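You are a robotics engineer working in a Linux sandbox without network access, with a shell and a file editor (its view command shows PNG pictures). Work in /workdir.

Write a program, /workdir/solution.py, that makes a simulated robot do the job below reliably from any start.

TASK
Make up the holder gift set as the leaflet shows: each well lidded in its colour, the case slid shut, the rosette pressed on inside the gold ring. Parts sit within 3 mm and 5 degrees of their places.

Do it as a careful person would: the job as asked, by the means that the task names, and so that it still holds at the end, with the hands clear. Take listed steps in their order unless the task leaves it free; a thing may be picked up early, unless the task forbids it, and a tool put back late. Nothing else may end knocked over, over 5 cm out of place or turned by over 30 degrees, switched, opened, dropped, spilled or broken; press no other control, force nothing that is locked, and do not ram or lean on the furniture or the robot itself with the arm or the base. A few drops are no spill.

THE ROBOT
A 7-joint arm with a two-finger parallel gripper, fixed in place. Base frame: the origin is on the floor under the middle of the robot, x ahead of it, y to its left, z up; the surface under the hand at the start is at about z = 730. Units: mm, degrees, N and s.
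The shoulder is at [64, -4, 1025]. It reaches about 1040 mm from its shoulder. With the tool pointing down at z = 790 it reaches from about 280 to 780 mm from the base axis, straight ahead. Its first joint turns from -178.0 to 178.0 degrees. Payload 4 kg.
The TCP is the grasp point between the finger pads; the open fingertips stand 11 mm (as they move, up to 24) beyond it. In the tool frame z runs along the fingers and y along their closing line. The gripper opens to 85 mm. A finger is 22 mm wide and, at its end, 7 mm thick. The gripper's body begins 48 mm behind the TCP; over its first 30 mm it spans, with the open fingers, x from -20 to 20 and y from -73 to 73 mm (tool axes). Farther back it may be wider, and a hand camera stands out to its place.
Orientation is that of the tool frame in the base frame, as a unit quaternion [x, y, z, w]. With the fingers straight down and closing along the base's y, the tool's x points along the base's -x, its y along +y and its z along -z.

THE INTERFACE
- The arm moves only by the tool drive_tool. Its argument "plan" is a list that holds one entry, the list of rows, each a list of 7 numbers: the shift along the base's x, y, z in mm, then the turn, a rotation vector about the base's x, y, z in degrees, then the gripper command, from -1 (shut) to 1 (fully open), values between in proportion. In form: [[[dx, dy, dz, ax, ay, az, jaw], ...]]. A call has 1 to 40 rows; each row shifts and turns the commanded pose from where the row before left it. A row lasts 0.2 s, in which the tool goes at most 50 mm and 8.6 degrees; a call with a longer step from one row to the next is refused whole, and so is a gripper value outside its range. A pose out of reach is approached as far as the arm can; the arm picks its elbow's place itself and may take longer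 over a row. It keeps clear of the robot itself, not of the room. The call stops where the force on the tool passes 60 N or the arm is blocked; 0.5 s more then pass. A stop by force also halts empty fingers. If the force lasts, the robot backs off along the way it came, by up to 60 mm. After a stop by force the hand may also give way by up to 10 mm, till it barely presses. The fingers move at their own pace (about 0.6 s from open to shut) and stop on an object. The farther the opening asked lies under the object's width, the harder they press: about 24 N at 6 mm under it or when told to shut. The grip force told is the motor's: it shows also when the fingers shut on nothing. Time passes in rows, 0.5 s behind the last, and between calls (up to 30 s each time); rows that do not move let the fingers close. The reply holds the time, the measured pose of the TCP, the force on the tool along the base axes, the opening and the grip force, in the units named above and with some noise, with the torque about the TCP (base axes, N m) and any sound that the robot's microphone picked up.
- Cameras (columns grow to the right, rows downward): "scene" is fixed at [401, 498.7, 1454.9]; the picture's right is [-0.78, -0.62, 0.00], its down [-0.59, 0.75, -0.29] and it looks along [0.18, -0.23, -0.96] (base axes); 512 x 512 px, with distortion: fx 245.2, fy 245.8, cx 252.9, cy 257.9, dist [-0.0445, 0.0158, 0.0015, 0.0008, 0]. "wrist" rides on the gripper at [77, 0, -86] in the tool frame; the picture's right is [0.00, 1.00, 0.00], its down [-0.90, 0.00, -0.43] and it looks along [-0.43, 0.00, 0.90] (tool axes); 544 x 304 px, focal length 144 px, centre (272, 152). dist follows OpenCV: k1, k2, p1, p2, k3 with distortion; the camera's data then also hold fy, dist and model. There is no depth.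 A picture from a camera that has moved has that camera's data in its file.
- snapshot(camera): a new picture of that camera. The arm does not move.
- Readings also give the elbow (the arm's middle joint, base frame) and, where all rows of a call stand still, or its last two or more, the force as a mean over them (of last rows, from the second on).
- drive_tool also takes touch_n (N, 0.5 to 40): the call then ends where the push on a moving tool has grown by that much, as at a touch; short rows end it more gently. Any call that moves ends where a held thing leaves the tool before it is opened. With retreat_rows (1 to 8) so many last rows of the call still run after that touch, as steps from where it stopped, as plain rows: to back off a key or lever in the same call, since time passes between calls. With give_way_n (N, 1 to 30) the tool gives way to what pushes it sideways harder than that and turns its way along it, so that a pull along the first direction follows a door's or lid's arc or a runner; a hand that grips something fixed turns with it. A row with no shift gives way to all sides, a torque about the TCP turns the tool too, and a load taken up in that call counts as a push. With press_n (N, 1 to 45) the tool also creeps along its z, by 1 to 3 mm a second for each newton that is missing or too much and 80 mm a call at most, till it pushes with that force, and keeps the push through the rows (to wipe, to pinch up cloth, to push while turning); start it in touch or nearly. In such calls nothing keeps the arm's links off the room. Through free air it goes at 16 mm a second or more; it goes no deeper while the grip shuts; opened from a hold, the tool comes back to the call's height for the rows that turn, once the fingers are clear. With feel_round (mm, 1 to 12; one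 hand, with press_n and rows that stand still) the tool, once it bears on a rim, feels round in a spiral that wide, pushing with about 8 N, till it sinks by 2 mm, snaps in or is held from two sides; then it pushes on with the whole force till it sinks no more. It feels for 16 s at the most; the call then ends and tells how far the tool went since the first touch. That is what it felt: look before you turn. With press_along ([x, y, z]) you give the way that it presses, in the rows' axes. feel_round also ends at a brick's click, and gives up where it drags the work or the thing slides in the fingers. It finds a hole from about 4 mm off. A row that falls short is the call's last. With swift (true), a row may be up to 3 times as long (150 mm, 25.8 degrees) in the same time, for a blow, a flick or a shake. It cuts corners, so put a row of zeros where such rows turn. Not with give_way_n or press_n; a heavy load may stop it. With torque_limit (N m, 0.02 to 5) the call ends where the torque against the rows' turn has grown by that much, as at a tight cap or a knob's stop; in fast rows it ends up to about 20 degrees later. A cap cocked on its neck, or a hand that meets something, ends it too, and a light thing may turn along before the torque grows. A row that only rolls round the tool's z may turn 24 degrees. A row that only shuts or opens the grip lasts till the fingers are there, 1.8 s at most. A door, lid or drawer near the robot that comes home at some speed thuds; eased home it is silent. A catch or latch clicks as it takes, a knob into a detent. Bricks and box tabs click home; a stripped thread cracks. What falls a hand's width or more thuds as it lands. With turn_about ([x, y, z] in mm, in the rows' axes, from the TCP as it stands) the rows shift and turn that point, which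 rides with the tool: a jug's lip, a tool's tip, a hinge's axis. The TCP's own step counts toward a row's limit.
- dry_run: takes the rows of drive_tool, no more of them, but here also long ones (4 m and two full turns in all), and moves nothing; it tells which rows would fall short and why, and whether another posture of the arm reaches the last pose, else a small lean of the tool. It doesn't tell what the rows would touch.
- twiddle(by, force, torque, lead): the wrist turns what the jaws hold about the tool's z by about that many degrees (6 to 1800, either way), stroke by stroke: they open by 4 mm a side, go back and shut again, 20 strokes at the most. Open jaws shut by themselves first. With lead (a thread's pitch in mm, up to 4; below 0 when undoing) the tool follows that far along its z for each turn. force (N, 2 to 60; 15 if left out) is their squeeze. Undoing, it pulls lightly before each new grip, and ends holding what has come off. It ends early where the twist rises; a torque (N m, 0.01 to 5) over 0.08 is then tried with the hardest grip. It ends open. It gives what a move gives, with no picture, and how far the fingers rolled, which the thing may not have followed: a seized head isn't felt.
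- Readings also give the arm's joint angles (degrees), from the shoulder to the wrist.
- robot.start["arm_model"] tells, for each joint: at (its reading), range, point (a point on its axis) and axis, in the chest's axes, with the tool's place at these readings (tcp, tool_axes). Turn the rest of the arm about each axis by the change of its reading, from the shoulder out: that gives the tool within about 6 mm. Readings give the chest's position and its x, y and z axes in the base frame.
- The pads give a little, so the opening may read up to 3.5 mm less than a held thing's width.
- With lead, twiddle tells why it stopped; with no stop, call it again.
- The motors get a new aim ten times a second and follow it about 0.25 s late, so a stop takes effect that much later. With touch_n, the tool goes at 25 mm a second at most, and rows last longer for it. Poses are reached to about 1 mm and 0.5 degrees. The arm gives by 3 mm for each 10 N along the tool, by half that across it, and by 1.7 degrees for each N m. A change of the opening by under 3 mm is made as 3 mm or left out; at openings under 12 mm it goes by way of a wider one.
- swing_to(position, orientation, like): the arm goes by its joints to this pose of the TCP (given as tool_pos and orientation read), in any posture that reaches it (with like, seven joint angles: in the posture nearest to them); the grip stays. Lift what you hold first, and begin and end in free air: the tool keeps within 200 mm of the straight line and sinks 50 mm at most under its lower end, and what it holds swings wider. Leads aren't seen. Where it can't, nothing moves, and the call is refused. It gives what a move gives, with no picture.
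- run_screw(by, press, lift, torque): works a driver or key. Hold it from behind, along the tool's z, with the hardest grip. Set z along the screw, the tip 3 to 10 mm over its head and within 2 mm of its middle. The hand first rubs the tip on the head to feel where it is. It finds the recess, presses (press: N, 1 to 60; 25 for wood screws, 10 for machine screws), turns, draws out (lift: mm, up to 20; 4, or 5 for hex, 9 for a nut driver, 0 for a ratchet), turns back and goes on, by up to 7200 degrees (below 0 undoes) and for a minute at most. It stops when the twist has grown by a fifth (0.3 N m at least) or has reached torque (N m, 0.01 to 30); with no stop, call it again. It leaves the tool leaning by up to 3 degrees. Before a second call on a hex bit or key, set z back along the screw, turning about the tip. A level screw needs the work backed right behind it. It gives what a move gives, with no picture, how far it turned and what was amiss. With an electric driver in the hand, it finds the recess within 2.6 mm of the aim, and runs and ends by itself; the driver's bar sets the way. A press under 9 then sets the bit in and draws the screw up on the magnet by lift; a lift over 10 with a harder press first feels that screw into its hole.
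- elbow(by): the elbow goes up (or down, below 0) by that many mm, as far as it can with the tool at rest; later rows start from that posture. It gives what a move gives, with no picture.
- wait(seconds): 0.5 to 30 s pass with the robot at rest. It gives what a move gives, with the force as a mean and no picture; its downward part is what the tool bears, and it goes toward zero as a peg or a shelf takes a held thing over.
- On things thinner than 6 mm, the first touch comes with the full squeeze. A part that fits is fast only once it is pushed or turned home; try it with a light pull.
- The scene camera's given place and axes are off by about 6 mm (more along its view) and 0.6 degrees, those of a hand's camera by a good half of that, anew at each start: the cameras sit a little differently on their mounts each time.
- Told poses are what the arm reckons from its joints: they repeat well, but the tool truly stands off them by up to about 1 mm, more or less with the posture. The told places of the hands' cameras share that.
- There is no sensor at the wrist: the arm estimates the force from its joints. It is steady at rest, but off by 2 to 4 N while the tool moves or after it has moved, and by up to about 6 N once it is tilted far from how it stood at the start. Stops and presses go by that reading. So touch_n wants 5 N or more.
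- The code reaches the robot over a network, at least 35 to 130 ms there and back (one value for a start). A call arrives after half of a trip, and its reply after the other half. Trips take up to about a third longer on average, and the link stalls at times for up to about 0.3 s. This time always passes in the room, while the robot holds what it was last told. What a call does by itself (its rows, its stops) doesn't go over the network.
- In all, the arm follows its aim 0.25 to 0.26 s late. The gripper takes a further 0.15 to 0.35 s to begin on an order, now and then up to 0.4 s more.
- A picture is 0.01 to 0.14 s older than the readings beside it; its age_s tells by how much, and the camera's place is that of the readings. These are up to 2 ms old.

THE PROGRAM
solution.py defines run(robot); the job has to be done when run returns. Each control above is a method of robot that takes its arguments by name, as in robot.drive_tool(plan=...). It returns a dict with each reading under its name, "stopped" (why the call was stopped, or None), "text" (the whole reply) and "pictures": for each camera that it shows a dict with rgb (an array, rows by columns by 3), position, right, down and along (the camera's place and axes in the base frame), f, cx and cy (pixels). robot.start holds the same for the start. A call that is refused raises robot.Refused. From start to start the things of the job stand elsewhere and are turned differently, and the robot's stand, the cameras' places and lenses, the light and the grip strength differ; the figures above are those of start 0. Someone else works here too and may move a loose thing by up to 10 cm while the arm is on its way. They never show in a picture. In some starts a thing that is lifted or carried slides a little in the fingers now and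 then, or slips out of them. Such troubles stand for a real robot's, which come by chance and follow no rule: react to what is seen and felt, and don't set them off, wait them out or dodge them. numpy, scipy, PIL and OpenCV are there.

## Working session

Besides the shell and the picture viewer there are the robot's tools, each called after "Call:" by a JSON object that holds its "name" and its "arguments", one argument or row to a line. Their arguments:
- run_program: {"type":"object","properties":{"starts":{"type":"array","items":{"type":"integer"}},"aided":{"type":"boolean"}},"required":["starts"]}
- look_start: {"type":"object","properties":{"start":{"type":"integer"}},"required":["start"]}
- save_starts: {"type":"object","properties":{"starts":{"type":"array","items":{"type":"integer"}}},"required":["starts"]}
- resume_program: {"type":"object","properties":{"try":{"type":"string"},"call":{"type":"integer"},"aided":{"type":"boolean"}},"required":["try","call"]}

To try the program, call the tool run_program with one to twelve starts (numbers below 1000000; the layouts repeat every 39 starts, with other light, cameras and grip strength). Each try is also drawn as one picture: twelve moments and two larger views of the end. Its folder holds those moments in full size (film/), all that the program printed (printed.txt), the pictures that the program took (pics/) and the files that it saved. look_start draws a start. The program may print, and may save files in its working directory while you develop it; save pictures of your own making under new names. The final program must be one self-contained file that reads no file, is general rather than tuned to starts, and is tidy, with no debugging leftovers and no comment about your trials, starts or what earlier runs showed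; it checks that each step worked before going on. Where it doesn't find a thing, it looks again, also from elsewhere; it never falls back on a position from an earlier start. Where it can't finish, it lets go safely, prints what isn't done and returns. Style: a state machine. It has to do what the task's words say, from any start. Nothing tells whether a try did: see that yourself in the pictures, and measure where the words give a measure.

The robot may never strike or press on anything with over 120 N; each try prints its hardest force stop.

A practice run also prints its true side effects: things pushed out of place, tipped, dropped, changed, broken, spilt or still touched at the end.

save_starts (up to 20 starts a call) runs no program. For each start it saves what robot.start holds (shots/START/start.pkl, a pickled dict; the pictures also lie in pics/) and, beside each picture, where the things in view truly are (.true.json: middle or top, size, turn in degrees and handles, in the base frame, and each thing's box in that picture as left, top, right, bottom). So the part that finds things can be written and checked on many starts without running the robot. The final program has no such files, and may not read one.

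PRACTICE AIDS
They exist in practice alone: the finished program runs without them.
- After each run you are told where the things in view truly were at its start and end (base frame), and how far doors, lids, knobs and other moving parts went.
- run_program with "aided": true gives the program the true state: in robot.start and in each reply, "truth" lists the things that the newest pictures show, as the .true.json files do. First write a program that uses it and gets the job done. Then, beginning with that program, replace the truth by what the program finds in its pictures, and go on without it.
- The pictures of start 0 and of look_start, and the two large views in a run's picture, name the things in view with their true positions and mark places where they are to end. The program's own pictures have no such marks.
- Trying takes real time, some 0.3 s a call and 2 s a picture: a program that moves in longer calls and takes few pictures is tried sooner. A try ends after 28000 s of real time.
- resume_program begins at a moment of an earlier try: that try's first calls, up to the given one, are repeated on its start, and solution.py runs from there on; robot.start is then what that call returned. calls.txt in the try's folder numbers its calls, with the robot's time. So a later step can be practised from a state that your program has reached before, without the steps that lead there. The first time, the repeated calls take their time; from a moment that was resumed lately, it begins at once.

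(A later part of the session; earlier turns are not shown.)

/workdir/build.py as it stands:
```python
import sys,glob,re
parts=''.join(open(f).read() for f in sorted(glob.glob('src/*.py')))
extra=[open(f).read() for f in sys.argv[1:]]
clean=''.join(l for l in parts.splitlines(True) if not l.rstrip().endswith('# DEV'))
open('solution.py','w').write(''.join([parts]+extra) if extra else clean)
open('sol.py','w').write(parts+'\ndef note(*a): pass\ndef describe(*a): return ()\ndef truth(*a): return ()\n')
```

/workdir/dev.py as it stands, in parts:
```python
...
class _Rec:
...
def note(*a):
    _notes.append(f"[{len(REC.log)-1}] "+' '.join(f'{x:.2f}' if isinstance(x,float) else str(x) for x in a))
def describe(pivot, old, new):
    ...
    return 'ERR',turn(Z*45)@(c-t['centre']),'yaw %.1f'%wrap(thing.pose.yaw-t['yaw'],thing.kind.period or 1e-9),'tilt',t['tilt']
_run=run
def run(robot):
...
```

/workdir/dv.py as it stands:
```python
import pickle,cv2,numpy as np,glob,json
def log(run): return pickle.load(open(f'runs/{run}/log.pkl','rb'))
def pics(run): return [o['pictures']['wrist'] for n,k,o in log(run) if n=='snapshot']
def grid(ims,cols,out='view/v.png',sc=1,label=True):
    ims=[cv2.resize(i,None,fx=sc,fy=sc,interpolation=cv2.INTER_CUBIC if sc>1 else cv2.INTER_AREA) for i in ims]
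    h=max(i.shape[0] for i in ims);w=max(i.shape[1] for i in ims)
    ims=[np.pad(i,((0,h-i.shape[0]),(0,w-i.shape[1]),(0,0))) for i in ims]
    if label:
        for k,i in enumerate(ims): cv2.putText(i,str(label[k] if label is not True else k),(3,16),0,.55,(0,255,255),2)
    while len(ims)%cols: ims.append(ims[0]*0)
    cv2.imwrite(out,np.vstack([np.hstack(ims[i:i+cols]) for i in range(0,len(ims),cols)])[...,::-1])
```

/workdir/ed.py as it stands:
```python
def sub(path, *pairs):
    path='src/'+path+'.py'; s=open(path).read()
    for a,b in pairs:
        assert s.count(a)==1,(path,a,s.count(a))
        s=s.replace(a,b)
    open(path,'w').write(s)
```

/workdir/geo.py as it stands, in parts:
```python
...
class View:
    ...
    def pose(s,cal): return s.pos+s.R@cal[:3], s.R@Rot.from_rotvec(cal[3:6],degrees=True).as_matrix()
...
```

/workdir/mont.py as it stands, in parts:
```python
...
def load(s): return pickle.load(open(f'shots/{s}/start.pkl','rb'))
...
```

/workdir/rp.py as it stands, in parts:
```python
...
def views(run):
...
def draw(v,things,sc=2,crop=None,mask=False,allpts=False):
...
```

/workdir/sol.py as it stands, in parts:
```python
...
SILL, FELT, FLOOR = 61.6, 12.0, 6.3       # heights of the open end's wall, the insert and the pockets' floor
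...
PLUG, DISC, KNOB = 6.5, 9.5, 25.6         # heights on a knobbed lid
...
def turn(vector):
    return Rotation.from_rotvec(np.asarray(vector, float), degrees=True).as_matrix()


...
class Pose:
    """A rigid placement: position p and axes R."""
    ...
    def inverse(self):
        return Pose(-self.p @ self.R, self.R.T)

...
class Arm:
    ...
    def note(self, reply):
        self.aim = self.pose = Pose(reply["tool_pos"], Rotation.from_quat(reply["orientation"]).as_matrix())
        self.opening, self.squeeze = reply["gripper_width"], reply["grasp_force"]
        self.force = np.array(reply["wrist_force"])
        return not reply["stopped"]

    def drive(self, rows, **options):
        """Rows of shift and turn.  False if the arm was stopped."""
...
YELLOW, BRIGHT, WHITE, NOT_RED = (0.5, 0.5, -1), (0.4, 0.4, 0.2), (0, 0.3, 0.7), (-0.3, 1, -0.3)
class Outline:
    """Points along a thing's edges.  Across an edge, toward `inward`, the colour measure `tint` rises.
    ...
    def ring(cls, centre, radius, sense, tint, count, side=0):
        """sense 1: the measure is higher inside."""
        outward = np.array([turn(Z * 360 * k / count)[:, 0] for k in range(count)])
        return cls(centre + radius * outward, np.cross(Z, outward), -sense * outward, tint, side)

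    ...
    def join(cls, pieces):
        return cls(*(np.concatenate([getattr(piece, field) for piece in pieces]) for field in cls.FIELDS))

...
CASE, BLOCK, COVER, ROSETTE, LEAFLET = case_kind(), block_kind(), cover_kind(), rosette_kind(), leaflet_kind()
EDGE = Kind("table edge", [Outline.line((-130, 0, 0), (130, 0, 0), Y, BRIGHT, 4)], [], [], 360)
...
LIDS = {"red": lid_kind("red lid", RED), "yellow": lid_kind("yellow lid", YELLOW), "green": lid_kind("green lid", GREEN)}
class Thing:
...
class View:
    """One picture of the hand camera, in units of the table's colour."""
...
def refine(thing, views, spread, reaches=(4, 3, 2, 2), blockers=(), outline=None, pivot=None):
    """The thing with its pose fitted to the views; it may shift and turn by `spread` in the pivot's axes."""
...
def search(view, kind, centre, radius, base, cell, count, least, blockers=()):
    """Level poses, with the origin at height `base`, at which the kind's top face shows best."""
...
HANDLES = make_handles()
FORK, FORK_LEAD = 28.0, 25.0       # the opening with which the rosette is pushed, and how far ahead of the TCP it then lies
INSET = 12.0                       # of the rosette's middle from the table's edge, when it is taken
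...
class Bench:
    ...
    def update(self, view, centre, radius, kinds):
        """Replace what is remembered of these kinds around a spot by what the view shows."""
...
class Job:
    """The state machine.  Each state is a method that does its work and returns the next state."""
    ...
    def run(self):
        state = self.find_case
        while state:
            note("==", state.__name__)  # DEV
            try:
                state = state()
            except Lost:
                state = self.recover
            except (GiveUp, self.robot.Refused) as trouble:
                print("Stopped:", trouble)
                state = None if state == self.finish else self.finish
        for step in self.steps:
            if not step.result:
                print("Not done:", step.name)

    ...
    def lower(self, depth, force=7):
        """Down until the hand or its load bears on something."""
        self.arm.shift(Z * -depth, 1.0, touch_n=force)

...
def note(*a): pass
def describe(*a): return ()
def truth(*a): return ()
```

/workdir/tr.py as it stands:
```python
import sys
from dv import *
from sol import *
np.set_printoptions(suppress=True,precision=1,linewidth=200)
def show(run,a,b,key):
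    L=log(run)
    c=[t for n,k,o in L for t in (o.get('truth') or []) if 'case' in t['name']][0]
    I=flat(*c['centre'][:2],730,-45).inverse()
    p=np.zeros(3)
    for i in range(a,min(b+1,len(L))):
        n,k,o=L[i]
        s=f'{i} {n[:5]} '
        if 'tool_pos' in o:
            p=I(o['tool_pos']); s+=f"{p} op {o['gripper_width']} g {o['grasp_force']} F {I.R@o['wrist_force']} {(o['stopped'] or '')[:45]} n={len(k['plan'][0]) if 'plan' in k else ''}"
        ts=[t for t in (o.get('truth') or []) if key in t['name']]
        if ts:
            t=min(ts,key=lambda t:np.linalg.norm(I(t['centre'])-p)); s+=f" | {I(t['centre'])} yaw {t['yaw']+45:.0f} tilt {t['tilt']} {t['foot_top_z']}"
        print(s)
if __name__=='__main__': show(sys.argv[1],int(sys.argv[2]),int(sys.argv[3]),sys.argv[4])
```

```bash
cd /workdir; sed -n 1,60p exp5.py; python3 tr.py 033_start0 0 20 rosette | cut -c1-190
```

```text
def run(robot):
    np.set_printoptions(suppress=True,precision=1)
    a=Arm(robot)
    def truth(name):
        r=robot.snapshot(camera='wrist'); ts=[t for t in r['truth'] if name in t['name']]
        return ts[0] if ts else None
    def rep(tag):
        o=[l for l in REC.log if l[0]!='snapshot'][-1][2]; t=truth('rosette')
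        print(tag,'tcp',F.inverse()(a.pose.p),o['gripper_width'],o['grasp_force'],o['wrist_force'],(o['stopped'] or '')[:30],t and (F.inverse()(t['centre']),t['foot_top_z'],t['yaw'],t['tilt']))
        return F.inverse()(t['centre'])
    a.unwind(Pose(SHOULDER+turn(Z*50)@(470,0,0),hand_axes(45,15)))
    F=flat(*truth('case')['centre'][:2],730,-45)
    c=rep('start'); c[2]=0
    a.set_jaws(56)
    H=lambda p,lean=0: F@Pose(p,hand_axes(0,0,lean))
    a.move(H(c+Z*110)); c=rep('above'); c[2]=0
    a.move(H(c+Z*45)); a.move(H(c+Z*(3+fingertip(56))),step=5); rep('down')
    E=-275
    goal=E+12-(28-19)
    while F.inverse()(a.pose.p)[1]>goal+1.5:
        d=min(F.inverse()(a.pose.p)[1]-goal,50)
        a.shift(F.R@(0,-d,0),6); c=rep('push')
    c[2]=0
    a.move(H(c+Z*(3+fingertip(56))),step=5); a.shift(Z*40,10); c=rep('up'); c[2]=0
    lean,s,w=18,4,37.2
    R=hand_axes(0,0,lean)
    tcp=c-Y*19.75+R@(0,-w/2,s-fingertip(w))
    a.set_jaws(50)
    a.move(H(tcp-R[:,2]*35,lean)); rep('lean')
    a.move(H(tcp,lean),step=5); rep('around')
    a.grip(40); rep('40')
    a.grip(34.5); rep('34.5')
    a.shift(Z*15,4); rep('lift')
    robot.wait(seconds=5); rep('wait')
    a.shift(F.R@(0,60,0),15); rep('carry')
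0 start [ -86.8 -214.7  316. ] op 85.3 g 0.0 F [0. 0. 0.]  n= | [-352.8 -140.7   10. ] yaw 164 tilt 0 [730.0, 751.0]
1 swing [-118.3 -163.1  294.9] op 85.3 g 0.1 F [ 0.  -0.3  0.2]  n= | [-352.8 -140.7   10. ] yaw 164 tilt 0 [730.0, 751.0]
2 snaps  | [-352.8 -140.7   10. ] yaw 164 tilt 0 [730.0, 751.0]
3 snaps  | [-352.8 -140.7   10. ] yaw 164 tilt 0 [730.0, 751.0]
4 drive [-355.1 -139.9  109.8] op 56.0 g 0.1 F [-0.8  0.1 -0.1]  n=17 | [-352.8 -140.7   10. ] yaw 164 tilt 0 [730.0, 751.0]
5 snaps  | [-352.8 -140.7   10. ] yaw 164 tilt 0 [730.0, 751.0]
6 drive [-351.8 -141.1   44.9] op 56.3 g 0.1 F [-0.4 -0.6  0.6]  n=2 | [-352.8 -140.7   10. ] yaw 164 tilt 0 [730.0, 751.0]
7 drive [-352.8 -140.1   22.6] op 56.0 g 0.0 F [ 0.1 -1.2  0.5]  n=7 | [-352.8 -140.7   10. ] yaw 164 tilt 0 [730.0, 751.0]
8 snaps  | [-352.8 -140.7   10. ] yaw 164 tilt 0 [730.0, 751.0]
9 drive [-352.9 -190.    23. ] op 56.0 g 0.0 F [-1.4 -0.   0.4]  n=9 | [-353.6 -181.    10. ] yaw 157 tilt 0 [730.0, 751.0]
10 snaps  | [-353.6 -181.    10. ] yaw 157 tilt 0 [730.0, 751.0]
11 drive [-353.1 -239.6   22.4] op 56.0 g 0.0 F [-0.8  0.5  1.3]  n=9 | [-353.6 -230.5   10. ] yaw 157 tilt 0 [730.0, 751.0]
12 snaps  | [-353.6 -230.5   10. ] yaw 157 tilt 0 [730.0, 751.0]
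13 drive [-353.  -271.2   23.2] op 56.8 g 1.1 F [-0.8  3.2  0.1]  n=6 | [-352.8 -260.9   10. ] yaw 157 tilt 0 [730.0, 751.0]
14 snaps  | [-352.8 -260.9   10. ] yaw 157 tilt 0 [730.0, 751.0]
15 drive [-352.1 -262.1   22.3] op 56.0 g 0.0 F [-1.1 -1.1  0.6]  n=5 | [-352.8 -260.9   10. ] yaw 157 tilt 0 [730.0, 751.0]
16 drive [-352.8 -262.    62.8] op 56.0 g 0.1 F [-0.6  0.6 -0.8]  n=4 | [-352.8 -260.9   10. ] yaw 157 tilt 0 [730.0, 751.0]
17 snaps  | [-352.8 -260.9   10. ] yaw 157 tilt 0 [730.0, 751.0]
18 drive [-353.3 -279.2   56.9] op 49.9 g 0.1 F [-0.6  0.2 -0.4]  n=5 | [-352.8 -260.9   10. ] yaw 157 tilt 0 [730.0, 751.0]
19 snaps  | [-352.8 -260.9   10. ] yaw 157 tilt 0 [730.0, 751.0]
20 drive [-351.6 -269.3   23.1] op 49.9 g 0.0 F [-0.9 -0.4 -0.6]  n=9 | [-352.8 -260.9   10. ] yaw 157 tilt 0 [730.0, 751.0]
```

```bash
cd /workdir && python3 - <<'E'
from ed import sub
sub('h_job',('''note("==", state.__name__)  # DEV''','''checkpoint(self, state)  # DEV'''))
s=open('dev.py').read()
i=s.index('_run=run')
s=s[:i]+'''import io,base64,zlib,traceback
_G=globals(); _states={}; _OFFSET=0
_KINDS={k.name:k for k in [CASE,BLOCK,COVER,ROSETTE,LEAFLET,EDGE,*LIDS.values()]}
class _P(_pk.Pickler):
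    def persistent_id(s,o):
        if isinstance(o,Kind): return 'K'+o.name
        if o is REC: return 'R'
        if isinstance(o,type) and _G.get(o.__name__) is o: return 'C'+o.__name__
class _U(_pk.Unpickler):
    def persistent_load(s,i): return _KINDS[i[1:]] if i[0]=='K' else REC if i=='R' else _G[i[1:]]
def checkpoint(job,state):
    note('==',state.__name__)
    f=io.BytesIO(); _P(f).dump({k:v for k,v in job.__dict__.items() if not callable(v)}); _states.setdefault(len(REC.log)-1+_OFFSET,[]).append((state.__name__,zlib.compress(f.getvalue())))
RESUME=None
def restore():
    job=Job(REC); job.__dict__.update(_U(io.BytesIO(zlib.decompress(base64.b64decode(RESUME[1])))).load()); return job
def main(robot):
    job=Job(robot)
    if RESUME:
        job=restore(); job.find_case=getattr(job,RESUME[0])
    job.run()
def run(robot):
    global REC,_OFFSET
    REC=_Rec(robot)
    if RESUME: _OFFSET=RESUME[2]
    try: main(REC)
    finally:
        _pk.dump(REC.log,open('log.pkl','wb')); _pk.dump(_states,open('states.pkl','wb')); open('notes.txt','w').write('\\n'.join(_notes)+'\\n')
'''
s=s.replace('f"[{len(REC.log)-1}] "','f"[{len(REC.log)-1+_OFFSET}] "')
open('dev.py','w').write(s)
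open('build.py','w').write('''import sys,glob,re,pickle,base64
parts=''.join(open(f).read() for f in sorted(glob.glob('src/*.py')))
extra=[]
for a in sys.argv[1:]:
    if a.endswith('.py'): extra.append(open(a).read())
    else:   # RUN:CALL[:STATE]
        run,call,*name=a.split(':'); st=pickle.load(open(f'runs/{run}/states.pkl','rb'))[int(call)]
        n,b=st[0] if not name else next((s for s in st if s[0]==name[0]),(name[0],st[0][1]))
        extra.append(f'\\nRESUME=({n!r},{base64.b64encode(b)!r},{call})\\n'); print('resume in',n)
clean=''.join(l for l in parts.splitlines(True) if not l.rstrip().endswith('# DEV'))
open('solution.py','w').write(''.join([parts]+extra) if extra else clean)
open('sol.py','w').write(parts+'\\ndef note(*a): pass\\ndef describe(*a): return ()\\ndef truth(*a): return ()\\ndef checkpoint(*a): pass\\n')
''')
sub('g_plan',("FORK, FORK_LEAD = 28.0, 25.0 ","FORK, FORK_LEAD = 12.0, 30.0 "))
E
python3 build.py dev.py
python3 - <<'E'
from rp import *
V,case=views('041_start13')
grid([draw(V[i],[],4,crop=((272,175),400,400)) for i in (75,77,94,109,128,145,162,193)],4)
E
```

```text
(no output)
```

View /workdir/view/v.png

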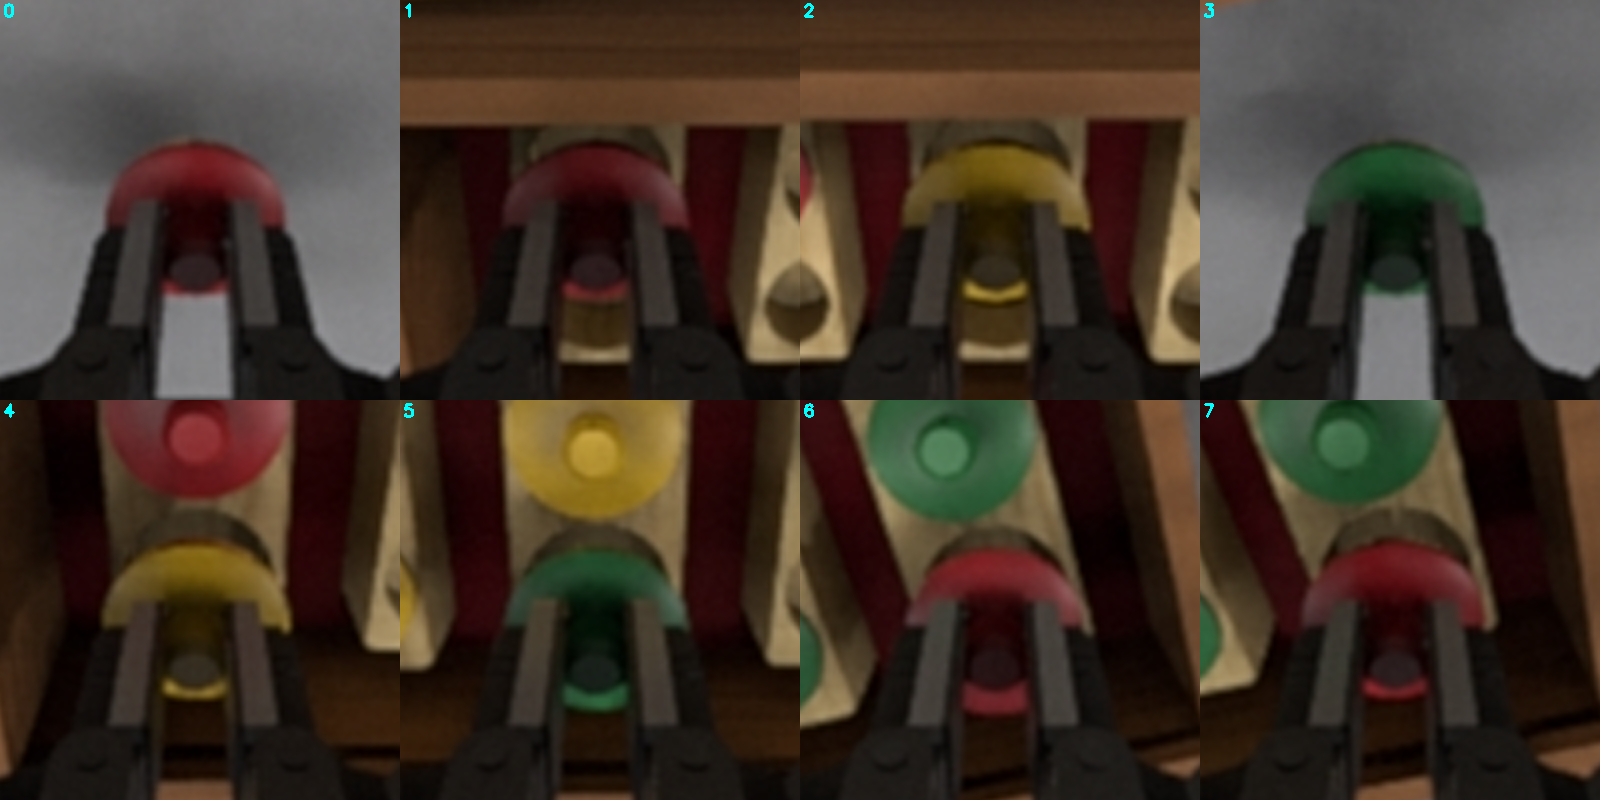

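```bash
cd /workdir && cat > t11.py <<'E'
from rp import *
T=turn(Z*45)
for run in ('041_start13','041_start0'):
    V,case=views(run); L=log(run)
    for line in open(f'runs/{run}/notes.txt'):
        m=re.match(r'\[(\d+)\]   held (\w+) lid',line)
        if not m: continue
        v=V[int(m[1])]; kind=LIDS[m[2]]
        v=View(L[int(m[1])][2]['pictures']['wrist'],v.eye,v.opening,1); v.truth=L[int(m[1])][2]['truth']
        t=min([t for t in v.truth if 'knobbed' in t['name']],key=lambda t:np.linalg.norm(v.hand.p-t['centre']))
        if t['tilt']>3: continue
        part=Thing(kind,Pose(np.array(t['centre'])-Z*12.8,turn(Z*v.hand.yaw)))
        s=f'{m[1]:>4} {m[2]:6}'
        for r in (20.8,20.4):
          o=Outline.ring((0,0,DISC),r,1,kind.face.tint[0],150)
          f=refine(part,[v],(3,0.5,0,0,0,0),(4,3,2,2),outline=o)
          s+=f' | {f.score:.2f} err {part.pose.inverse()(f.pose.p)[:2]} inhand {v.hand.inverse()(f.pose.p)}'
        print(s)
E
python3 t11.py
```

```text
  75 red    | 0.87 err [0.97 0.02] inhand [ 0.22 -0.16 36.28] | 0.91 err [ 1.49 -0.01] inhand [ 0.73 -0.13 36.29]
  77 red    | 0.52 err [ 0.92 -0.04] inhand [ 0.1   0.13 35.94] | 0.54 err [ 1.35 -0.06] inhand [ 0.53  0.15 35.95]
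  92 yellow | 0.88 err [1.98 0.18] inhand [ 1.07 -0.15 35.46] | 0.91 err [2.5  0.21] inhand [ 1.58 -0.18 35.46]
  94 yellow | 0.70 err [ 1.62 -0.2 ] inhand [ 0.78 -0.16 35.77] | 0.70 err [ 2.1  -0.04] inhand [ 1.26 -0.32 35.78]
 109 green  | 0.66 err [1.32 0.28] inhand [ 0.02  0.03 35.92] | 0.76 err [1.77 0.32] inhand [ 0.48 -0.01 35.92]
 111 green  | 0.89 err [1.88 0.73] inhand [ 0.23 -0.44 35.7 ] | 0.87 err [2.33 0.59] inhand [ 0.68 -0.3  35.7 ]
 126 yellow | 0.90 err [ 2.12 -0.67] inhand [ 1.03 -0.04 36.18] | 0.94 err [ 2.63 -0.65] inhand [ 1.54 -0.05 36.18]
 128 yellow | 0.78 err [ 1.57 -0.11] inhand [ 1.06  0.31 36.04] | 0.76 err [ 2.08 -0.1 ] inhand [ 1.57  0.3  36.04]
 143 green  | 0.71 err [1.33 0.1 ] inhand [-3.11 -0.15 36.57] | 0.60 err [1.79 0.05] inhand [-2.65 -0.11 36.62]
 145 green  | 0.72 err [1.54 0.39] inhand [-2.89 -0.06 36.36] | 0.57 err [2.02 0.34] inhand [-2.41 -0.02 36.4 ]
 160 red    | 0.87 err [ 0.5 -0. ] inhand [-5.4   0.15 38.11] | 0.73 err [0.99 0.08] inhand [-4.91  0.07 38.2 ]
 162 red    | 0.64 err [ 1.18 -0.15] inhand [-5.22 -0.16 37.56] | 0.63 err [ 1.72 -0.24] inhand [-4.69 -0.07 37.65]
 178 red    | 0.81 err [1.18 0.14] inhand [-0.41 -0.07 36.49] | 0.88 err [1.65 0.28] inhand [ 0.06 -0.21 36.49]
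 191 red    | 0.86 err [1.   0.04] inhand [ 0.58 -0.15 36.65] | 0.93 err [1.5  0.18] inhand [ 1.08 -0.29 36.65]
 193 red    | 0.72 err [1.8  0.88] inhand [ 1.05 -0.37 35.73] | 0.73 err [2.28 0.8 ] inhand [ 1.53 -0.29 35.74]
  75 red    | 0.83 err [-0.02  0.57] inhand [ 1.73 -0.12 37.06] | 0.82 err [0.57 0.51] inhand [ 2.32 -0.06 37.06]
  77 red    | 0.44 err [-0.73  0.67] inhand [ 1.4   0.08 37.1 ] | 0.41 err [-0.26  0.61] inhand [ 1.87  0.14 37.1 ]
  92 yellow | 0.82 err [0.64 0.6 ] inhand [ 1.59 -0.17 36.86] | 0.83 err [1.16 0.53] inhand [ 2.1  -0.1  36.86]
  94 yellow | 0.70 err [0.01 0.81] inhand [ 1.34 -0.04 37.48] | 0.61 err [0.7 0.9] inhand [ 2.03 -0.14 37.48]
 109 green  | 0.72 err [-1.22  0.95] inhand [ 0.7  -0.16 37.25] | 0.73 err [-0.63  0.83] inhand [ 1.29 -0.04 37.25]
 111 green  | 0.83 err [-0.34  0.66] inhand [ 0.73 -0.29 37.54] | 0.81 err [0.17 0.53] inhand [ 1.24 -0.16 37.54]
 126 yellow | 0.81 err [-0.62  0.46] inhand [ 1.53 -0.18 37.53] | 0.83 err [-0.09  0.42] inhand [ 2.06 -0.14 37.53]
 128 yellow | 0.78 err [0.18 0.9 ] inhand [ 1.81 -0.1  36.93] | 0.74 err [0.7  0.82] inhand [ 2.32 -0.01 36.93]
 143 green  | 0.75 err [-0.99 -0.1 ] inhand [ 0.74  0.25 36.71] | 0.80 err [-0.43 -0.14] inhand [ 1.3   0.29 36.71]
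 145 green  | 0.78 err [-0.64  0.61] inhand [ 0.69 -0.   36.69] | 0.76 err [-0.08  0.64] inhand [ 1.25 -0.03 36.69]
 160 red    | 0.79 err [0.01 0.13] inhand [ 1.29  0.05 36.9 ] | 0.85 err [0.53 0.12] inhand [ 1.81  0.06 36.9 ]
 162 red    | 0.63 err [-0.18  0.88] inhand [ 0.98  0.17 36.89] | 0.70 err [0.32 0.74] inhand [ 1.48  0.31 36.89]
```

```bash
cd /workdir && python3 - <<'E'
from ed import sub
sub('d_shapes',('''    """A sort of thing: its edges, its material, and the plain top face by which it is searched for."""

    def __init__(self, name, face, details, solids, period, rest=0.0):
        self.name, self.solids, self.period = name, solids, period
        self.face = Outline.join(face)
        self.outline = Outline.join(face + details)
''','''    """A sort of thing: its edges, its material, and the plain top face by which it is searched for."""

    def __init__(self, name, face, details, solids, period, rest=0.0, in_hand=None):
        self.name, self.solids, self.period = name, solids, period
        self.face = Outline.join(face)
        self.outline = Outline.join(face + details)
        self.in_hand = in_hand or self.outline         # the edges that show well under the hand
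'''),
('''5.3, 1, BRIGHT, 24)], solids, 0)''','''5.3, 1, BRIGHT, 24)], solids, 0,
                in_hand=Outline.ring((0, 0, DISC), 20.8, 1, tint, 150))'''))
sub('c_arm',('''    def unwind(''','''    def stir(self, radius, force):
        """Push down lightly while going round a small circle."""
        spots = [np.zeros(3)] + [turn(Z * angle) @ (X * radius) for angle in range(0, 361, 45)] + [np.zeros(3)] * 2
        return self.drive([[*step, 0, 0, 0] for step in np.diff(spots, axis=0)], press_n=force, press_along=[0, 0, -1])

    def unwind('''))
sub('h_job',("(1, 0.7, 0, 0, 0, 0), (5, 4, 3, 2, 2), outline=kind.face, pivot=pads)","(3, 0.5, 0, 0, 0, 0), (5, 4, 3, 2, 2), outline=kind.in_hand, pivot=pads)"),
("**dict.fromkeys(LIDS.values(), 0.35)","**dict.fromkeys(LIDS.values(), 0.6)"),
("self.lower(14, 8)","self.lower(14, 6)"),
('''            note("  FELT", arm.pose.p - hand.p, arm.force)  # DEV
''','''            note("  FELT", arm.pose.p - hand.p, arm.force)  # DEV
        elif self.step.base:
            arm.stir(1.8, 5)
            note("  stirred", arm.pose.p - hand.p, arm.force)  # DEV
'''))
E
python3 build.py dev.py
```

```text
(no output)
```

Call:
{"name": "run_program", "arguments": {
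  "starts": [1,2,3,4,5,6,7,8],
  "aided": true
}}

```text
start 1: the program ran to its end; ended at 454 s after 256 calls; force stops 0; side effects: none; picture: runs/042_start1/film.png
truly, at the start (base frame, mm): waxed holder block middle [335.0, 411.0, 746.0], turned 48.0 degrees; waxed holder block middle [423.0, 553.0, 746.0], turned -149.0 degrees; waxed holder block middle [365.0, 302.0, 746.0], turned -152.0 degrees; knobbed lid middle [404.0, 210.0, 743.0], turned -68.0 degrees; knobbed lid middle [642.0, 130.0, 743.0], turned -174.0 degrees; knobbed lid middle [528.0, 185.0, 743.0], turned -56.0 degrees; knobbed lid middle [433.0, 450.0, 743.0], turned 154.0 degrees; knobbed lid middle [705.0, 194.0, 743.0], turned 51.0 degrees; knobbed lid middle [520.0, 49.0, 743.0], turned 55.0 degrees; sliding fretwork lid middle [713.0, 10.0, 748.0], turned -136.0 degrees; stick-on rosette middle [164.0, 426.0, 740.0], turned -107.0 degrees
truly, at the end (base frame, mm): waxed holder block middle [510.0, 369.0, 752.0], turned 45.0 degrees; waxed holder block middle [609.0, 271.0, 752.0], turned -135.0 degrees; knobbed lid middle [525.0, 383.0, 775.0], turned -54.0 degrees; knobbed lid middle [494.0, 353.0, 775.0], turned 154.0 degrees; knobbed lid middle [625.0, 286.0, 775.0], turned 66.0 degrees; knobbed lid middle [595.0, 256.0, 775.0], turned 85.0 degrees; sliding fretwork lid middle [563.0, 318.0, 802.0], turned -45.0 degrees; stick-on rosette middle [562.0, 319.0, 806.0], turned 153.0 degrees; presentation case middle [559.0, 320.0, 766.0], turned -45.0 degrees; leaflet middle [803.0, 411.0, 863.0], turned -49.0 degrees

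start 2: the program ran to its end; ended at 512 s after 287 calls; force stops 0; side effects: none; picture: runs/042_start2/film.png
truly, at the start (base frame, mm): waxed holder block middle [265.0, 394.0, 746.0], turned -45.0 degrees; waxed holder block middle [180.0, 595.0, 746.0], turned -6.0 degrees; waxed holder block middle [271.0, 222.0, 746.0], turned -126.0 degrees; knobbed lid middle [348.0, 170.0, 743.0], turned 3.0 degrees; knobbed lid middle [366.0, 442.0, 743.0], turned -146.0 degrees; knobbed lid middle [438.0, 75.0, 743.0], turned 38.0 degrees; knobbed lid middle [426.0, 232.0, 743.0], turned -122.0 degrees; knobbed lid middle [480.0, 135.0, 743.0], turned 103.0 degrees; knobbed lid middle [583.0, 159.0, 743.0], turned 14.0 degrees; sliding fretwork lid middle [685.0, -18.0, 748.0], turned 93.0 degrees; stick-on rosette middle [324.0, 579.0, 740.0], turned 131.0 degrees; presentation case middle [490.0, 320.0, 766.0], turned -45.0 degrees
truly, at the end (base frame, mm): waxed holder block middle [540.0, 271.0, 752.0], turned 45.0 degrees; waxed holder block middle [440.0, 370.0, 752.0], turned -135.0 degrees; knobbed lid middle [455.0, 385.0, 775.0], turned 15.0 degrees; knobbed lid middle [424.0, 354.0, 775.0], turned 153.0 degrees; knobbed lid middle [555.0, 285.0, 775.0], turned 118.0 degrees; knobbed lid middle [524.0, 256.0, 775.0], turned 29.0 degrees; sliding fretwork lid middle [492.0, 318.0, 802.0], turned -45.0 degrees; stick-on rosette middle [491.0, 319.0, 806.0], turned 23.0 degrees; presentation case middle [489.0, 320.0, 766.0], turned -45.0 degrees; leaflet middle [724.0, 398.0, 863.0], turned -41.0 degrees

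start 3: the program ran to its end; ended at 510 s after 274 calls; force stops 0; side effects: none; picture: runs/042_start3/film.png
truly, at the start (base frame, mm): waxed holder block middle [228.0, 536.0, 746.0], turned -173.0 degrees; waxed holder block middle [399.0, 515.0, 746.0], turned 164.0 degrees; waxed holder block middle [352.0, 394.0, 746.0], turned 103.0 degrees; knobbed lid middle [707.0, 263.0, 743.0], turned 78.0 degrees; knobbed lid middle [513.0, 204.0, 743.0], turned -136.0 degrees; knobbed lid middle [552.0, 143.0, 743.0], turned 123.0 degrees; knobbed lid middle [572.0, 657.0, 743.0], turned -143.0 degrees; knobbed lid middle [515.0, 317.0, 743.0], turned -71.0 degrees; knobbed lid middle [442.0, 286.0, 743.0], turned -61.0 degrees; sliding fretwork lid middle [783.0, 109.0, 749.0], turned 82.0 degrees; stick-on rosette middle [380.0, 652.0, 740.0], turned -43.0 degrees; presentation case middle [596.0, 426.0, 766.0], turned -45.0 degrees
truly, at the end (base frame, mm): waxed holder block middle [645.0, 379.0, 752.0], turned -135.0 degrees; waxed holder block middle [547.0, 477.0, 752.0], turned 45.0 degrees; knobbed lid middle [631.0, 363.0, 775.0], turned 93.0 degrees; knobbed lid middle [661.0, 394.0, 775.0], turned 137.0 degrees; knobbed lid middle [533.0, 462.0, 775.0], turned -143.0 degrees; knobbed lid middle [563.0, 493.0, 775.0], turned -46.0 degrees; sliding fretwork lid middle [599.0, 424.0, 802.0], turned -45.0 degrees; stick-on rosette middle [597.0, 426.0, 806.0], turned -111.0 degrees; presentation case middle [596.0, 427.0, 766.0], turned -45.0 degrees; leaflet middle [859.0, 506.0, 863.0], turned -40.0 degrees

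start 4: the program ran to its end; ended at 529 s after 281 calls; force stops 0; side effects: none; picture: runs/042_start4/film.png
truly, at the start (base frame, mm): waxed holder block middle [181.0, 561.0, 746.0], turned 13.0 degrees; waxed holder block middle [200.0, 300.0, 746.0], turned 72.0 degrees; waxed holder block middle [274.0, 250.0, 746.0], turned 37.0 degrees; knobbed lid middle [595.0, 152.0, 743.0], turned 99.0 degrees; knobbed lid middle [448.0, 13.0, 743.0], turned 126.0 degrees; knobbed lid middle [393.0, 146.0, 743.0], turned -32.0 degrees; knobbed lid middle [377.0, 243.0, 743.0], turned -17.0 degrees; knobbed lid middle [272.0, 414.0, 743.0], turned -55.0 degrees; knobbed lid middle [484.0, 124.0, 743.0], turned -56.0 degrees; sliding fretwork lid middle [626.0, -68.0, 753.0], turned 137.0 degrees; stick-on rosette middle [361.0, 513.0, 740.0], turned 78.0 degrees; wooden collar middle [65.0, 519.0, 754.0], turned -49.0 degrees; narrow ribbon reel middle [24.0, 560.0, 763.0], turned 130.0 degrees; narrow ribbon reel middle [-17.0, 601.0, 763.0], turned 130.0 degrees; narrow ribbon reel middle [-58.0, 642.0, 763.0], turned 130.0 degrees
truly, at the end (base frame, mm): waxed holder block middle [539.0, 270.0, 752.0], turned 45.0 degrees; waxed holder block middle [439.0, 369.0, 752.0], turned 45.0 degrees; knobbed lid middle [455.0, 383.0, 775.0], turned 128.0 degrees; knobbed lid middle [424.0, 353.0, 775.0], turned -2.0 degrees; knobbed lid middle [554.0, 286.0, 775.0], turned -82.0 degrees; knobbed lid middle [524.0, 254.0, 775.0], turned -43.0 degrees; sliding fretwork lid middle [492.0, 317.0, 802.0], turned -45.0 degrees; stick-on rosette middle [490.0, 321.0, 806.0], turned -22.0 degrees; presentation case middle [489.0, 320.0, 766.0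], turned -45.0 degrees; leaflet middle [723.0, 492.0, 863.0], turned -48.0 degrees

start 5: the program ran to its end; ended at 486 s after 278 calls; force stops 0; side effects: none; picture: runs/042_start5/film.png
truly, at the start (base frame, mm): waxed holder block middle [308.0, 493.0, 746.0], turned 106.0 degrees; waxed holder block middle [270.0, 355.0, 746.0], turned 15.0 degrees; waxed holder block middle [404.0, 417.0, 746.0], turned 19.0 degrees; knobbed lid middle [142.0, 349.0, 743.0], turned 27.0 degrees; knobbed lid middle [488.0, 171.0, 743.0], turned -126.0 degrees; knobbed lid middle [475.0, 47.0, 743.0], turned -69.0 degrees; knobbed lid middle [410.0, 115.0, 743.0], turned 153.0 degrees; knobbed lid middle [612.0, 107.0, 743.0], turned -153.0 degrees; knobbed lid middle [532.0, 92.0, 743.0], turned -61.0 degrees; sliding fretwork lid middle [721.0, -60.0, 750.0], turned -159.0 degrees; stick-on rosette middle [320.0, 280.0, 740.0], turned -68.0 degrees
truly, at the end (base frame, mm): sliding fretwork lid middle [527.0, 282.0, 802.0], turned -45.0 degrees; stick-on rosette middle [239.0, 316.0, 740.0], turned -64.0 degrees; wooden collar middle [100.0, 484.0, 754.0], turned -49.0 degrees; narrow ribbon reel middle [59.0, 525.0, 763.0], turned 130.0 degrees; narrow ribbon reel middle [18.0, 566.0, 763.0], turned 130.0 degrees; narrow ribbon reel middle [-23.0, 607.0, 763.0], turned 130.0 degrees; presentation case middle [525.0, 286.0, 766.0], turned -45.0 degrees; stop peg middle [-92.0, 641.0, 758.0], turned -45.0 degrees
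Stopped: no success with: rosette pressed on
Not done: rosette pressed on

start 6: the program ran to its end; ended at 526 s after 305 calls; force stops 0; side effects: none; picture: runs/042_start6/film.png
truly, at the start (base frame, mm): waxed holder block middle [438.0, 533.0, 746.0], turned -131.0 degrees; waxed holder block middle [362.0, 454.0, 746.0], turned 135.0 degrees; waxed holder block middle [421.0, 388.0, 746.0], turned 46.0 degrees; knobbed lid middle [384.0, 305.0, 743.0], turned -138.0 degrees; knobbed lid middle [444.0, 279.0, 743.0], turned -43.0 degrees; knobbed lid middle [488.0, 229.0, 743.0], turned -49.0 degrees; knobbed lid middle [498.0, 355.0, 743.0], turned -54.0 degrees; knobbed lid middle [563.0, 304.0, 743.0], turned -51.0 degrees; knobbed lid middle [589.0, 232.0, 743.0], turned -40.0 degrees; sliding fretwork lid middle [730.0, 108.0, 752.0], turned -13.0 degrees; stick-on rosette middle [296.0, 374.0, 740.0], turned -124.0 degrees; presentation case middle [596.0, 426.0, 766.0], turned -45.0 degrees
truly, at the end (base frame, mm): waxed holder block middle [644.0, 378.0, 752.0], turned -135.0 degrees; waxed holder block middle [545.0, 476.0, 752.0], turned 45.0 degrees; knobbed lid middle [560.0, 490.0, 775.0], turned -139.0 degrees; knobbed lid middle [530.0, 461.0, 775.0], turned -29.0 degrees; knobbed lid middle [660.0, 393.0, 775.0], turned -53.0 degrees; knobbed lid middle [629.0, 363.0, 775.0], turned -40.0 degrees; sliding fretwork lid middle [598.0, 424.0, 802.0], turned -45.0 degrees; stick-on rosette middle [597.0, 425.0, 806.0], turned 170.0 degrees; presentation case middle [595.0, 427.0, 766.0], turned -45.0 degrees; leaflet middle [705.0, 609.0, 863.0], turned -44.0 degrees

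start 7: the program ran to its end; ended at 443 s after 245 calls; force stops 0; side effects: none; picture: runs/042_start7/film.png
truly, at the start (base frame, mm): waxed holder block middle [277.0, 317.0, 746.0], turned -106.0 degrees; waxed holder block middle [430.0, 147.0, 746.0], turned -137.0 degrees; waxed holder block middle [411.0, 253.0, 746.0], turned 45.0 degrees; knobbed lid middle [347.0, 527.0, 743.0], turned -18.0 degrees; knobbed lid middle [589.0, 93.0, 743.0], turned 70.0 degrees; knobbed lid middle [528.0, 195.0, 743.0], turned 7.0 degrees; knobbed lid middle [757.0, 110.0, 743.0], turned -71.0 degrees; knobbed lid middle [388.0, 407.0, 743.0], turned 131.0 degrees; knobbed lid middle [482.0, 82.0, 743.0], turned -114.0 degrees; sliding fretwork lid middle [744.0, -60.0, 752.0], turned -51.0 degrees; stick-on rosette middle [538.0, 561.0, 740.0], turned 142.0 degrees; presentation case middle [596.0, 285.0, 766.0], turned -45.0 degrees; leaflet middle [790.0, 414.0, 863.0], turned -59.0 degrees
truly, at the end (base frame, mm): sliding fretwork lid middle [598.0, 282.0, 802.0], turned -45.0 degrees; stick-on rosette middle [247.0, 269.0, 740.0], turned 134.0 degrees; wooden collar middle [171.0, 484.0, 754.0], turned -49.0 degrees; narrow ribbon reel middle [130.0, 525.0, 763.0], turned 130.0 degrees; presentation case middle [595.0, 285.0, 766.0], turned -45.0 degrees
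Stopped: the arm is blocked
Not done: rosette pressed on

start 8: the program ran to its end; ended at 489 s after 261 calls; force stops 0; side effects: none; picture: runs/042_start8/film.png
truly, at the start (base frame, mm): waxed holder block middle [282.0, 416.0, 746.0], turned 167.0 degrees; waxed holder block middle [354.0, 358.0, 746.0], turned 45.0 degrees; waxed holder block middle [456.0, 556.0, 746.0], turned 54.0 degrees; knobbed lid middle [459.0, 221.0, 743.0], turned -15.0 degrees; knobbed lid middle [421.0, 318.0, 743.0], turned 80.0 degrees; knobbed lid middle [367.0, 267.0, 743.0], turned 150.0 degrees; knobbed lid middle [533.0, 272.0, 743.0], turned -129.0 degrees; knobbed lid middle [538.0, 112.0, 743.0], turned 42.0 degrees; knobbed lid middle [585.0, 157.0, 743.0], turned 71.0 degrees; sliding fretwork lid middle [705.0, 64.0, 743.0], turned 38.0 degrees; stick-on rosette middle [393.0, 484.0, 740.0], turned 42.0 degrees
truly, at the end (base frame, mm): waxed holder block middle [646.0, 308.0, 752.0], turned 45.0 degrees; waxed holder block middle [547.0, 406.0, 752.0], turned 45.0 degrees; knobbed lid middle [562.0, 422.0, 775.0], turned 0.0 degrees; knobbed lid middle [531.0, 391.0, 775.0], turned 79.0 degrees; knobbed lid middle [661.0, 324.0, 775.0], turned 57.0 degrees; knobbed lid middle [630.0, 292.0, 775.0], turned 85.0 degrees; sliding fretwork lid middle [598.0, 353.0, 802.0], turned -45.0 degrees; stick-on rosette middle [597.0, 354.0, 806.0], turned -68.0 degrees; presentation case middle [596.0, 357.0, 766.0], turned -45.0 degrees; leaflet middle [780.0, 486.0, 863.0], turned -46.0 degrees
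```

```bash
cd /workdir && cat > sm.py <<'E'
import sys,glob,re,pickle,numpy as np
def vecs(l): return [np.array(v.split(),float) for v in re.findall(r'\[\s*(-?[\d.]+(?:\s+-?[\d.]+){2})\s*\]',l)]
for d in sorted(glob.glob(f'runs/{sys.argv[1]}*'),key=lambda d:int(d.split('start')[1])):
    lines=open(d+'/notes.txt').read().split('\n')
    states=[l.split()[-1] for l in lines if '== ' in l]
    print('#',d[5:],{s:states.count(s) for s in dict.fromkeys(states) if s in('hunt','recover','rest','mend','herd','nudge','right') or (s,states.count(s)) not in [('find_case',1),('calibrate',1),('survey',2),('grasp',10),('carry',10),('seat',9),('inspect',9),('insert',1),('slide',1),('shut',1),('pinch',1),('stick',1),('press',1),('finish',1)] and s not in('choose','approach')}, open(d+'/printed.txt').read().replace('\n','; '))
    for l in lines:
        v=vecs(l); show=False
        if re.search(r'STOP|LOST|lies|FELT|SOUND|entered False|!',l) and 'it sank' not in l: show=True
        elif ' held ' in l: 
            sc=float(re.search(r' (\d\.\d\d) ',l)[1]); show=np.abs(v[0]).max()>2.5 or np.abs(v[1]).max()>2.5 or sc<0.35 or (len(v)>2 and np.abs(v[2]).max()>3)
        elif ' result ' in l and len(v)>=2 and 'place' not in l: show=np.abs(v[0]).max()>2.3 or np.abs(v[1]).max()>3 or float(re.search(r' (\d\.\d\d) ',l)[1])<0.7
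        elif ' grip ' in l: w=float(l.split()[2]); show=not(abs(w-45)<1 or abs(w-14.2)<1 or abs(w-11.8)<1)
        elif ' seen ' in l and len(v)>1: show=np.abs(v[1]).max()>3
        elif ' down ' in l: show=np.abs(v[0]).max()>2
        elif '] case [' in l: show=len(v)>0 and np.abs(v[-1]).max()>1.7
        if show: print('   ',re.sub(r'\s+',' ',l)[:150].replace('; the commanded pose is now the measured one',''))
    L=pickle.load(open(d+'/log.pkl','rb')); T=np.array([[1,-1],[1,1]])/2**.5
    for n,k,o in L[::-1]:
        t={x['name']:np.array(x['centre']) for x in o.get('truth') or []}
        if 'stick-on rosette' in t and 'sliding fretwork lid' in t and 'presentation case' in t:
            print('    END rosette-ring',(T@(t['stick-on rosette']-t['sliding fretwork lid'])[:2]+(4.6,0)).round(1),'cover-case',(T@(t['sliding fretwork lid']-t['presentation case'])[:2]-(4.6,0)).round(1)); break
E
python3 sm.py 042
```

```text
# 042_start1 {'herd': 6} Traceback (most recent call last):
  File "/workdir/sm.py", line 11, in <module>
    sc=float(re.search(r' (\d\.\d\d) ',l)[1]); show=np.abs(v[0]).max()>2.5 or np.abs(v[1]).max()>2.5 or sc<0.35 or (len(v)>2 and np.abs(v[2]).max()>3)
             ~~~~~~~~~~~~~~~~~~~~~~~~~~~~^^^
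TypeError: 'NoneType' object is not subscriptable
```

```bash
cd /workdir && sed -i "s/elif ' held ' in l: /elif re.search(r'\\\\]   held ',l):/" sm.py && python3 sm.py 042 || grep held runs/042_start1/notes.txt | head -30
```

```text
# 042_start1 {'herd': 6} 
    [46] FELT [-3. 1. 0.3] [ 0.4 -0.1 2. ]
    END rosette-ring [3.2 0. ] cover-case [-0.4  1.4]
# 042_start2 {'herd': 10, 'hunt': 1} 
    [41] held block 0.88 2 [ 0.6 -1. 5.2] [ 0.3 -0.9 -0.1] 44.80 ERR [ 0. -1.6 0.4] yaw 0.2 tilt 0
    [46] FELT [-3.5 0.4 -0.5] [-0.9 1.5 -1. ]
    END rosette-ring [3.2 0. ] cover-case [-1.1  0.7]
# 042_start3 {'grasp': 11, 'carry': 11, 'hunt': 2, 'rest': 1, 'herd': 4} 
    END rosette-ring [1.8 0. ] cover-case [-0.4  0. ]
# 042_start4 {'herd': 7, 'hunt': 1, 'pinch': 2} 
    [29] FELT [-1.6 -1.4 -0.2] [ 2.1 0.3 -0.7]
    [47] FELT [-3. 1.2 -0.1] [ 1.2 -1.2 1. ]
    END rosette-ring [0.4 1.4] cover-case [-0.4  0. ]
# 042_start5 {'grasp': 11, 'carry': 11, 'recover': 1, 'herd': 12, 'hunt': 2} Stopped: no success with: rosette pressed on; Not done: rosette pressed on; 
    [188] STOP stopped in row 4: the held thing left the tool
    [188] LOST at [ 383.3 -102.2 79.2]
    [192] lies ERR [ 0.7 2.6 65.1] yaw 0.5 tilt 5
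    END rosette-ring [-223.1 -179.6] cover-case [-0.4 -1.4]
# 042_start6 {'grasp': 11, 'herd': 14} 
    [22] grip 0.00 33.40 [-0.4 0.7 -0.6]
    [197] held cover 0.94 2 [-0.6 -1.8 1.3] [-8.3 0.8 0.5] 12.10 ERR [-0.4 0.7 -0.4] yaw -0.6 tilt 6
    END rosette-ring [3.2 0. ] cover-case [-0.4  0. ]
# 042_start7 {'herd': 5, 'hunt': 1} Stopped: the arm is blocked; Not done: rosette pressed on; 
    END rosette-ring [-234.4 -257.4] cover-case [-0.4  0. ]
# 042_start8 {'grasp': 12, 'carry': 12, 'rest': 1, 'recover': 2, 'herd': 2} 
    [190] STOP stopped in row 28: the held thing left the tool
    [190] SOUND heard: thud
    [190] LOST at [ 60.6 -172.8 132.1]
    [194] lies ERR [-47. 10.4 120.6] yaw 0.1 tilt 3
    [200] STOP stopped in row 6: the held thing left the tool
    [200] LOST at [ 107.2 -181.7 114.4]
    [204] lies ERR [ -4.3 0.7 103.2] yaw -0.2 tilt 3
    END rosette-ring [3.2 0. ] cover-case [-0.4 -1.4]
```

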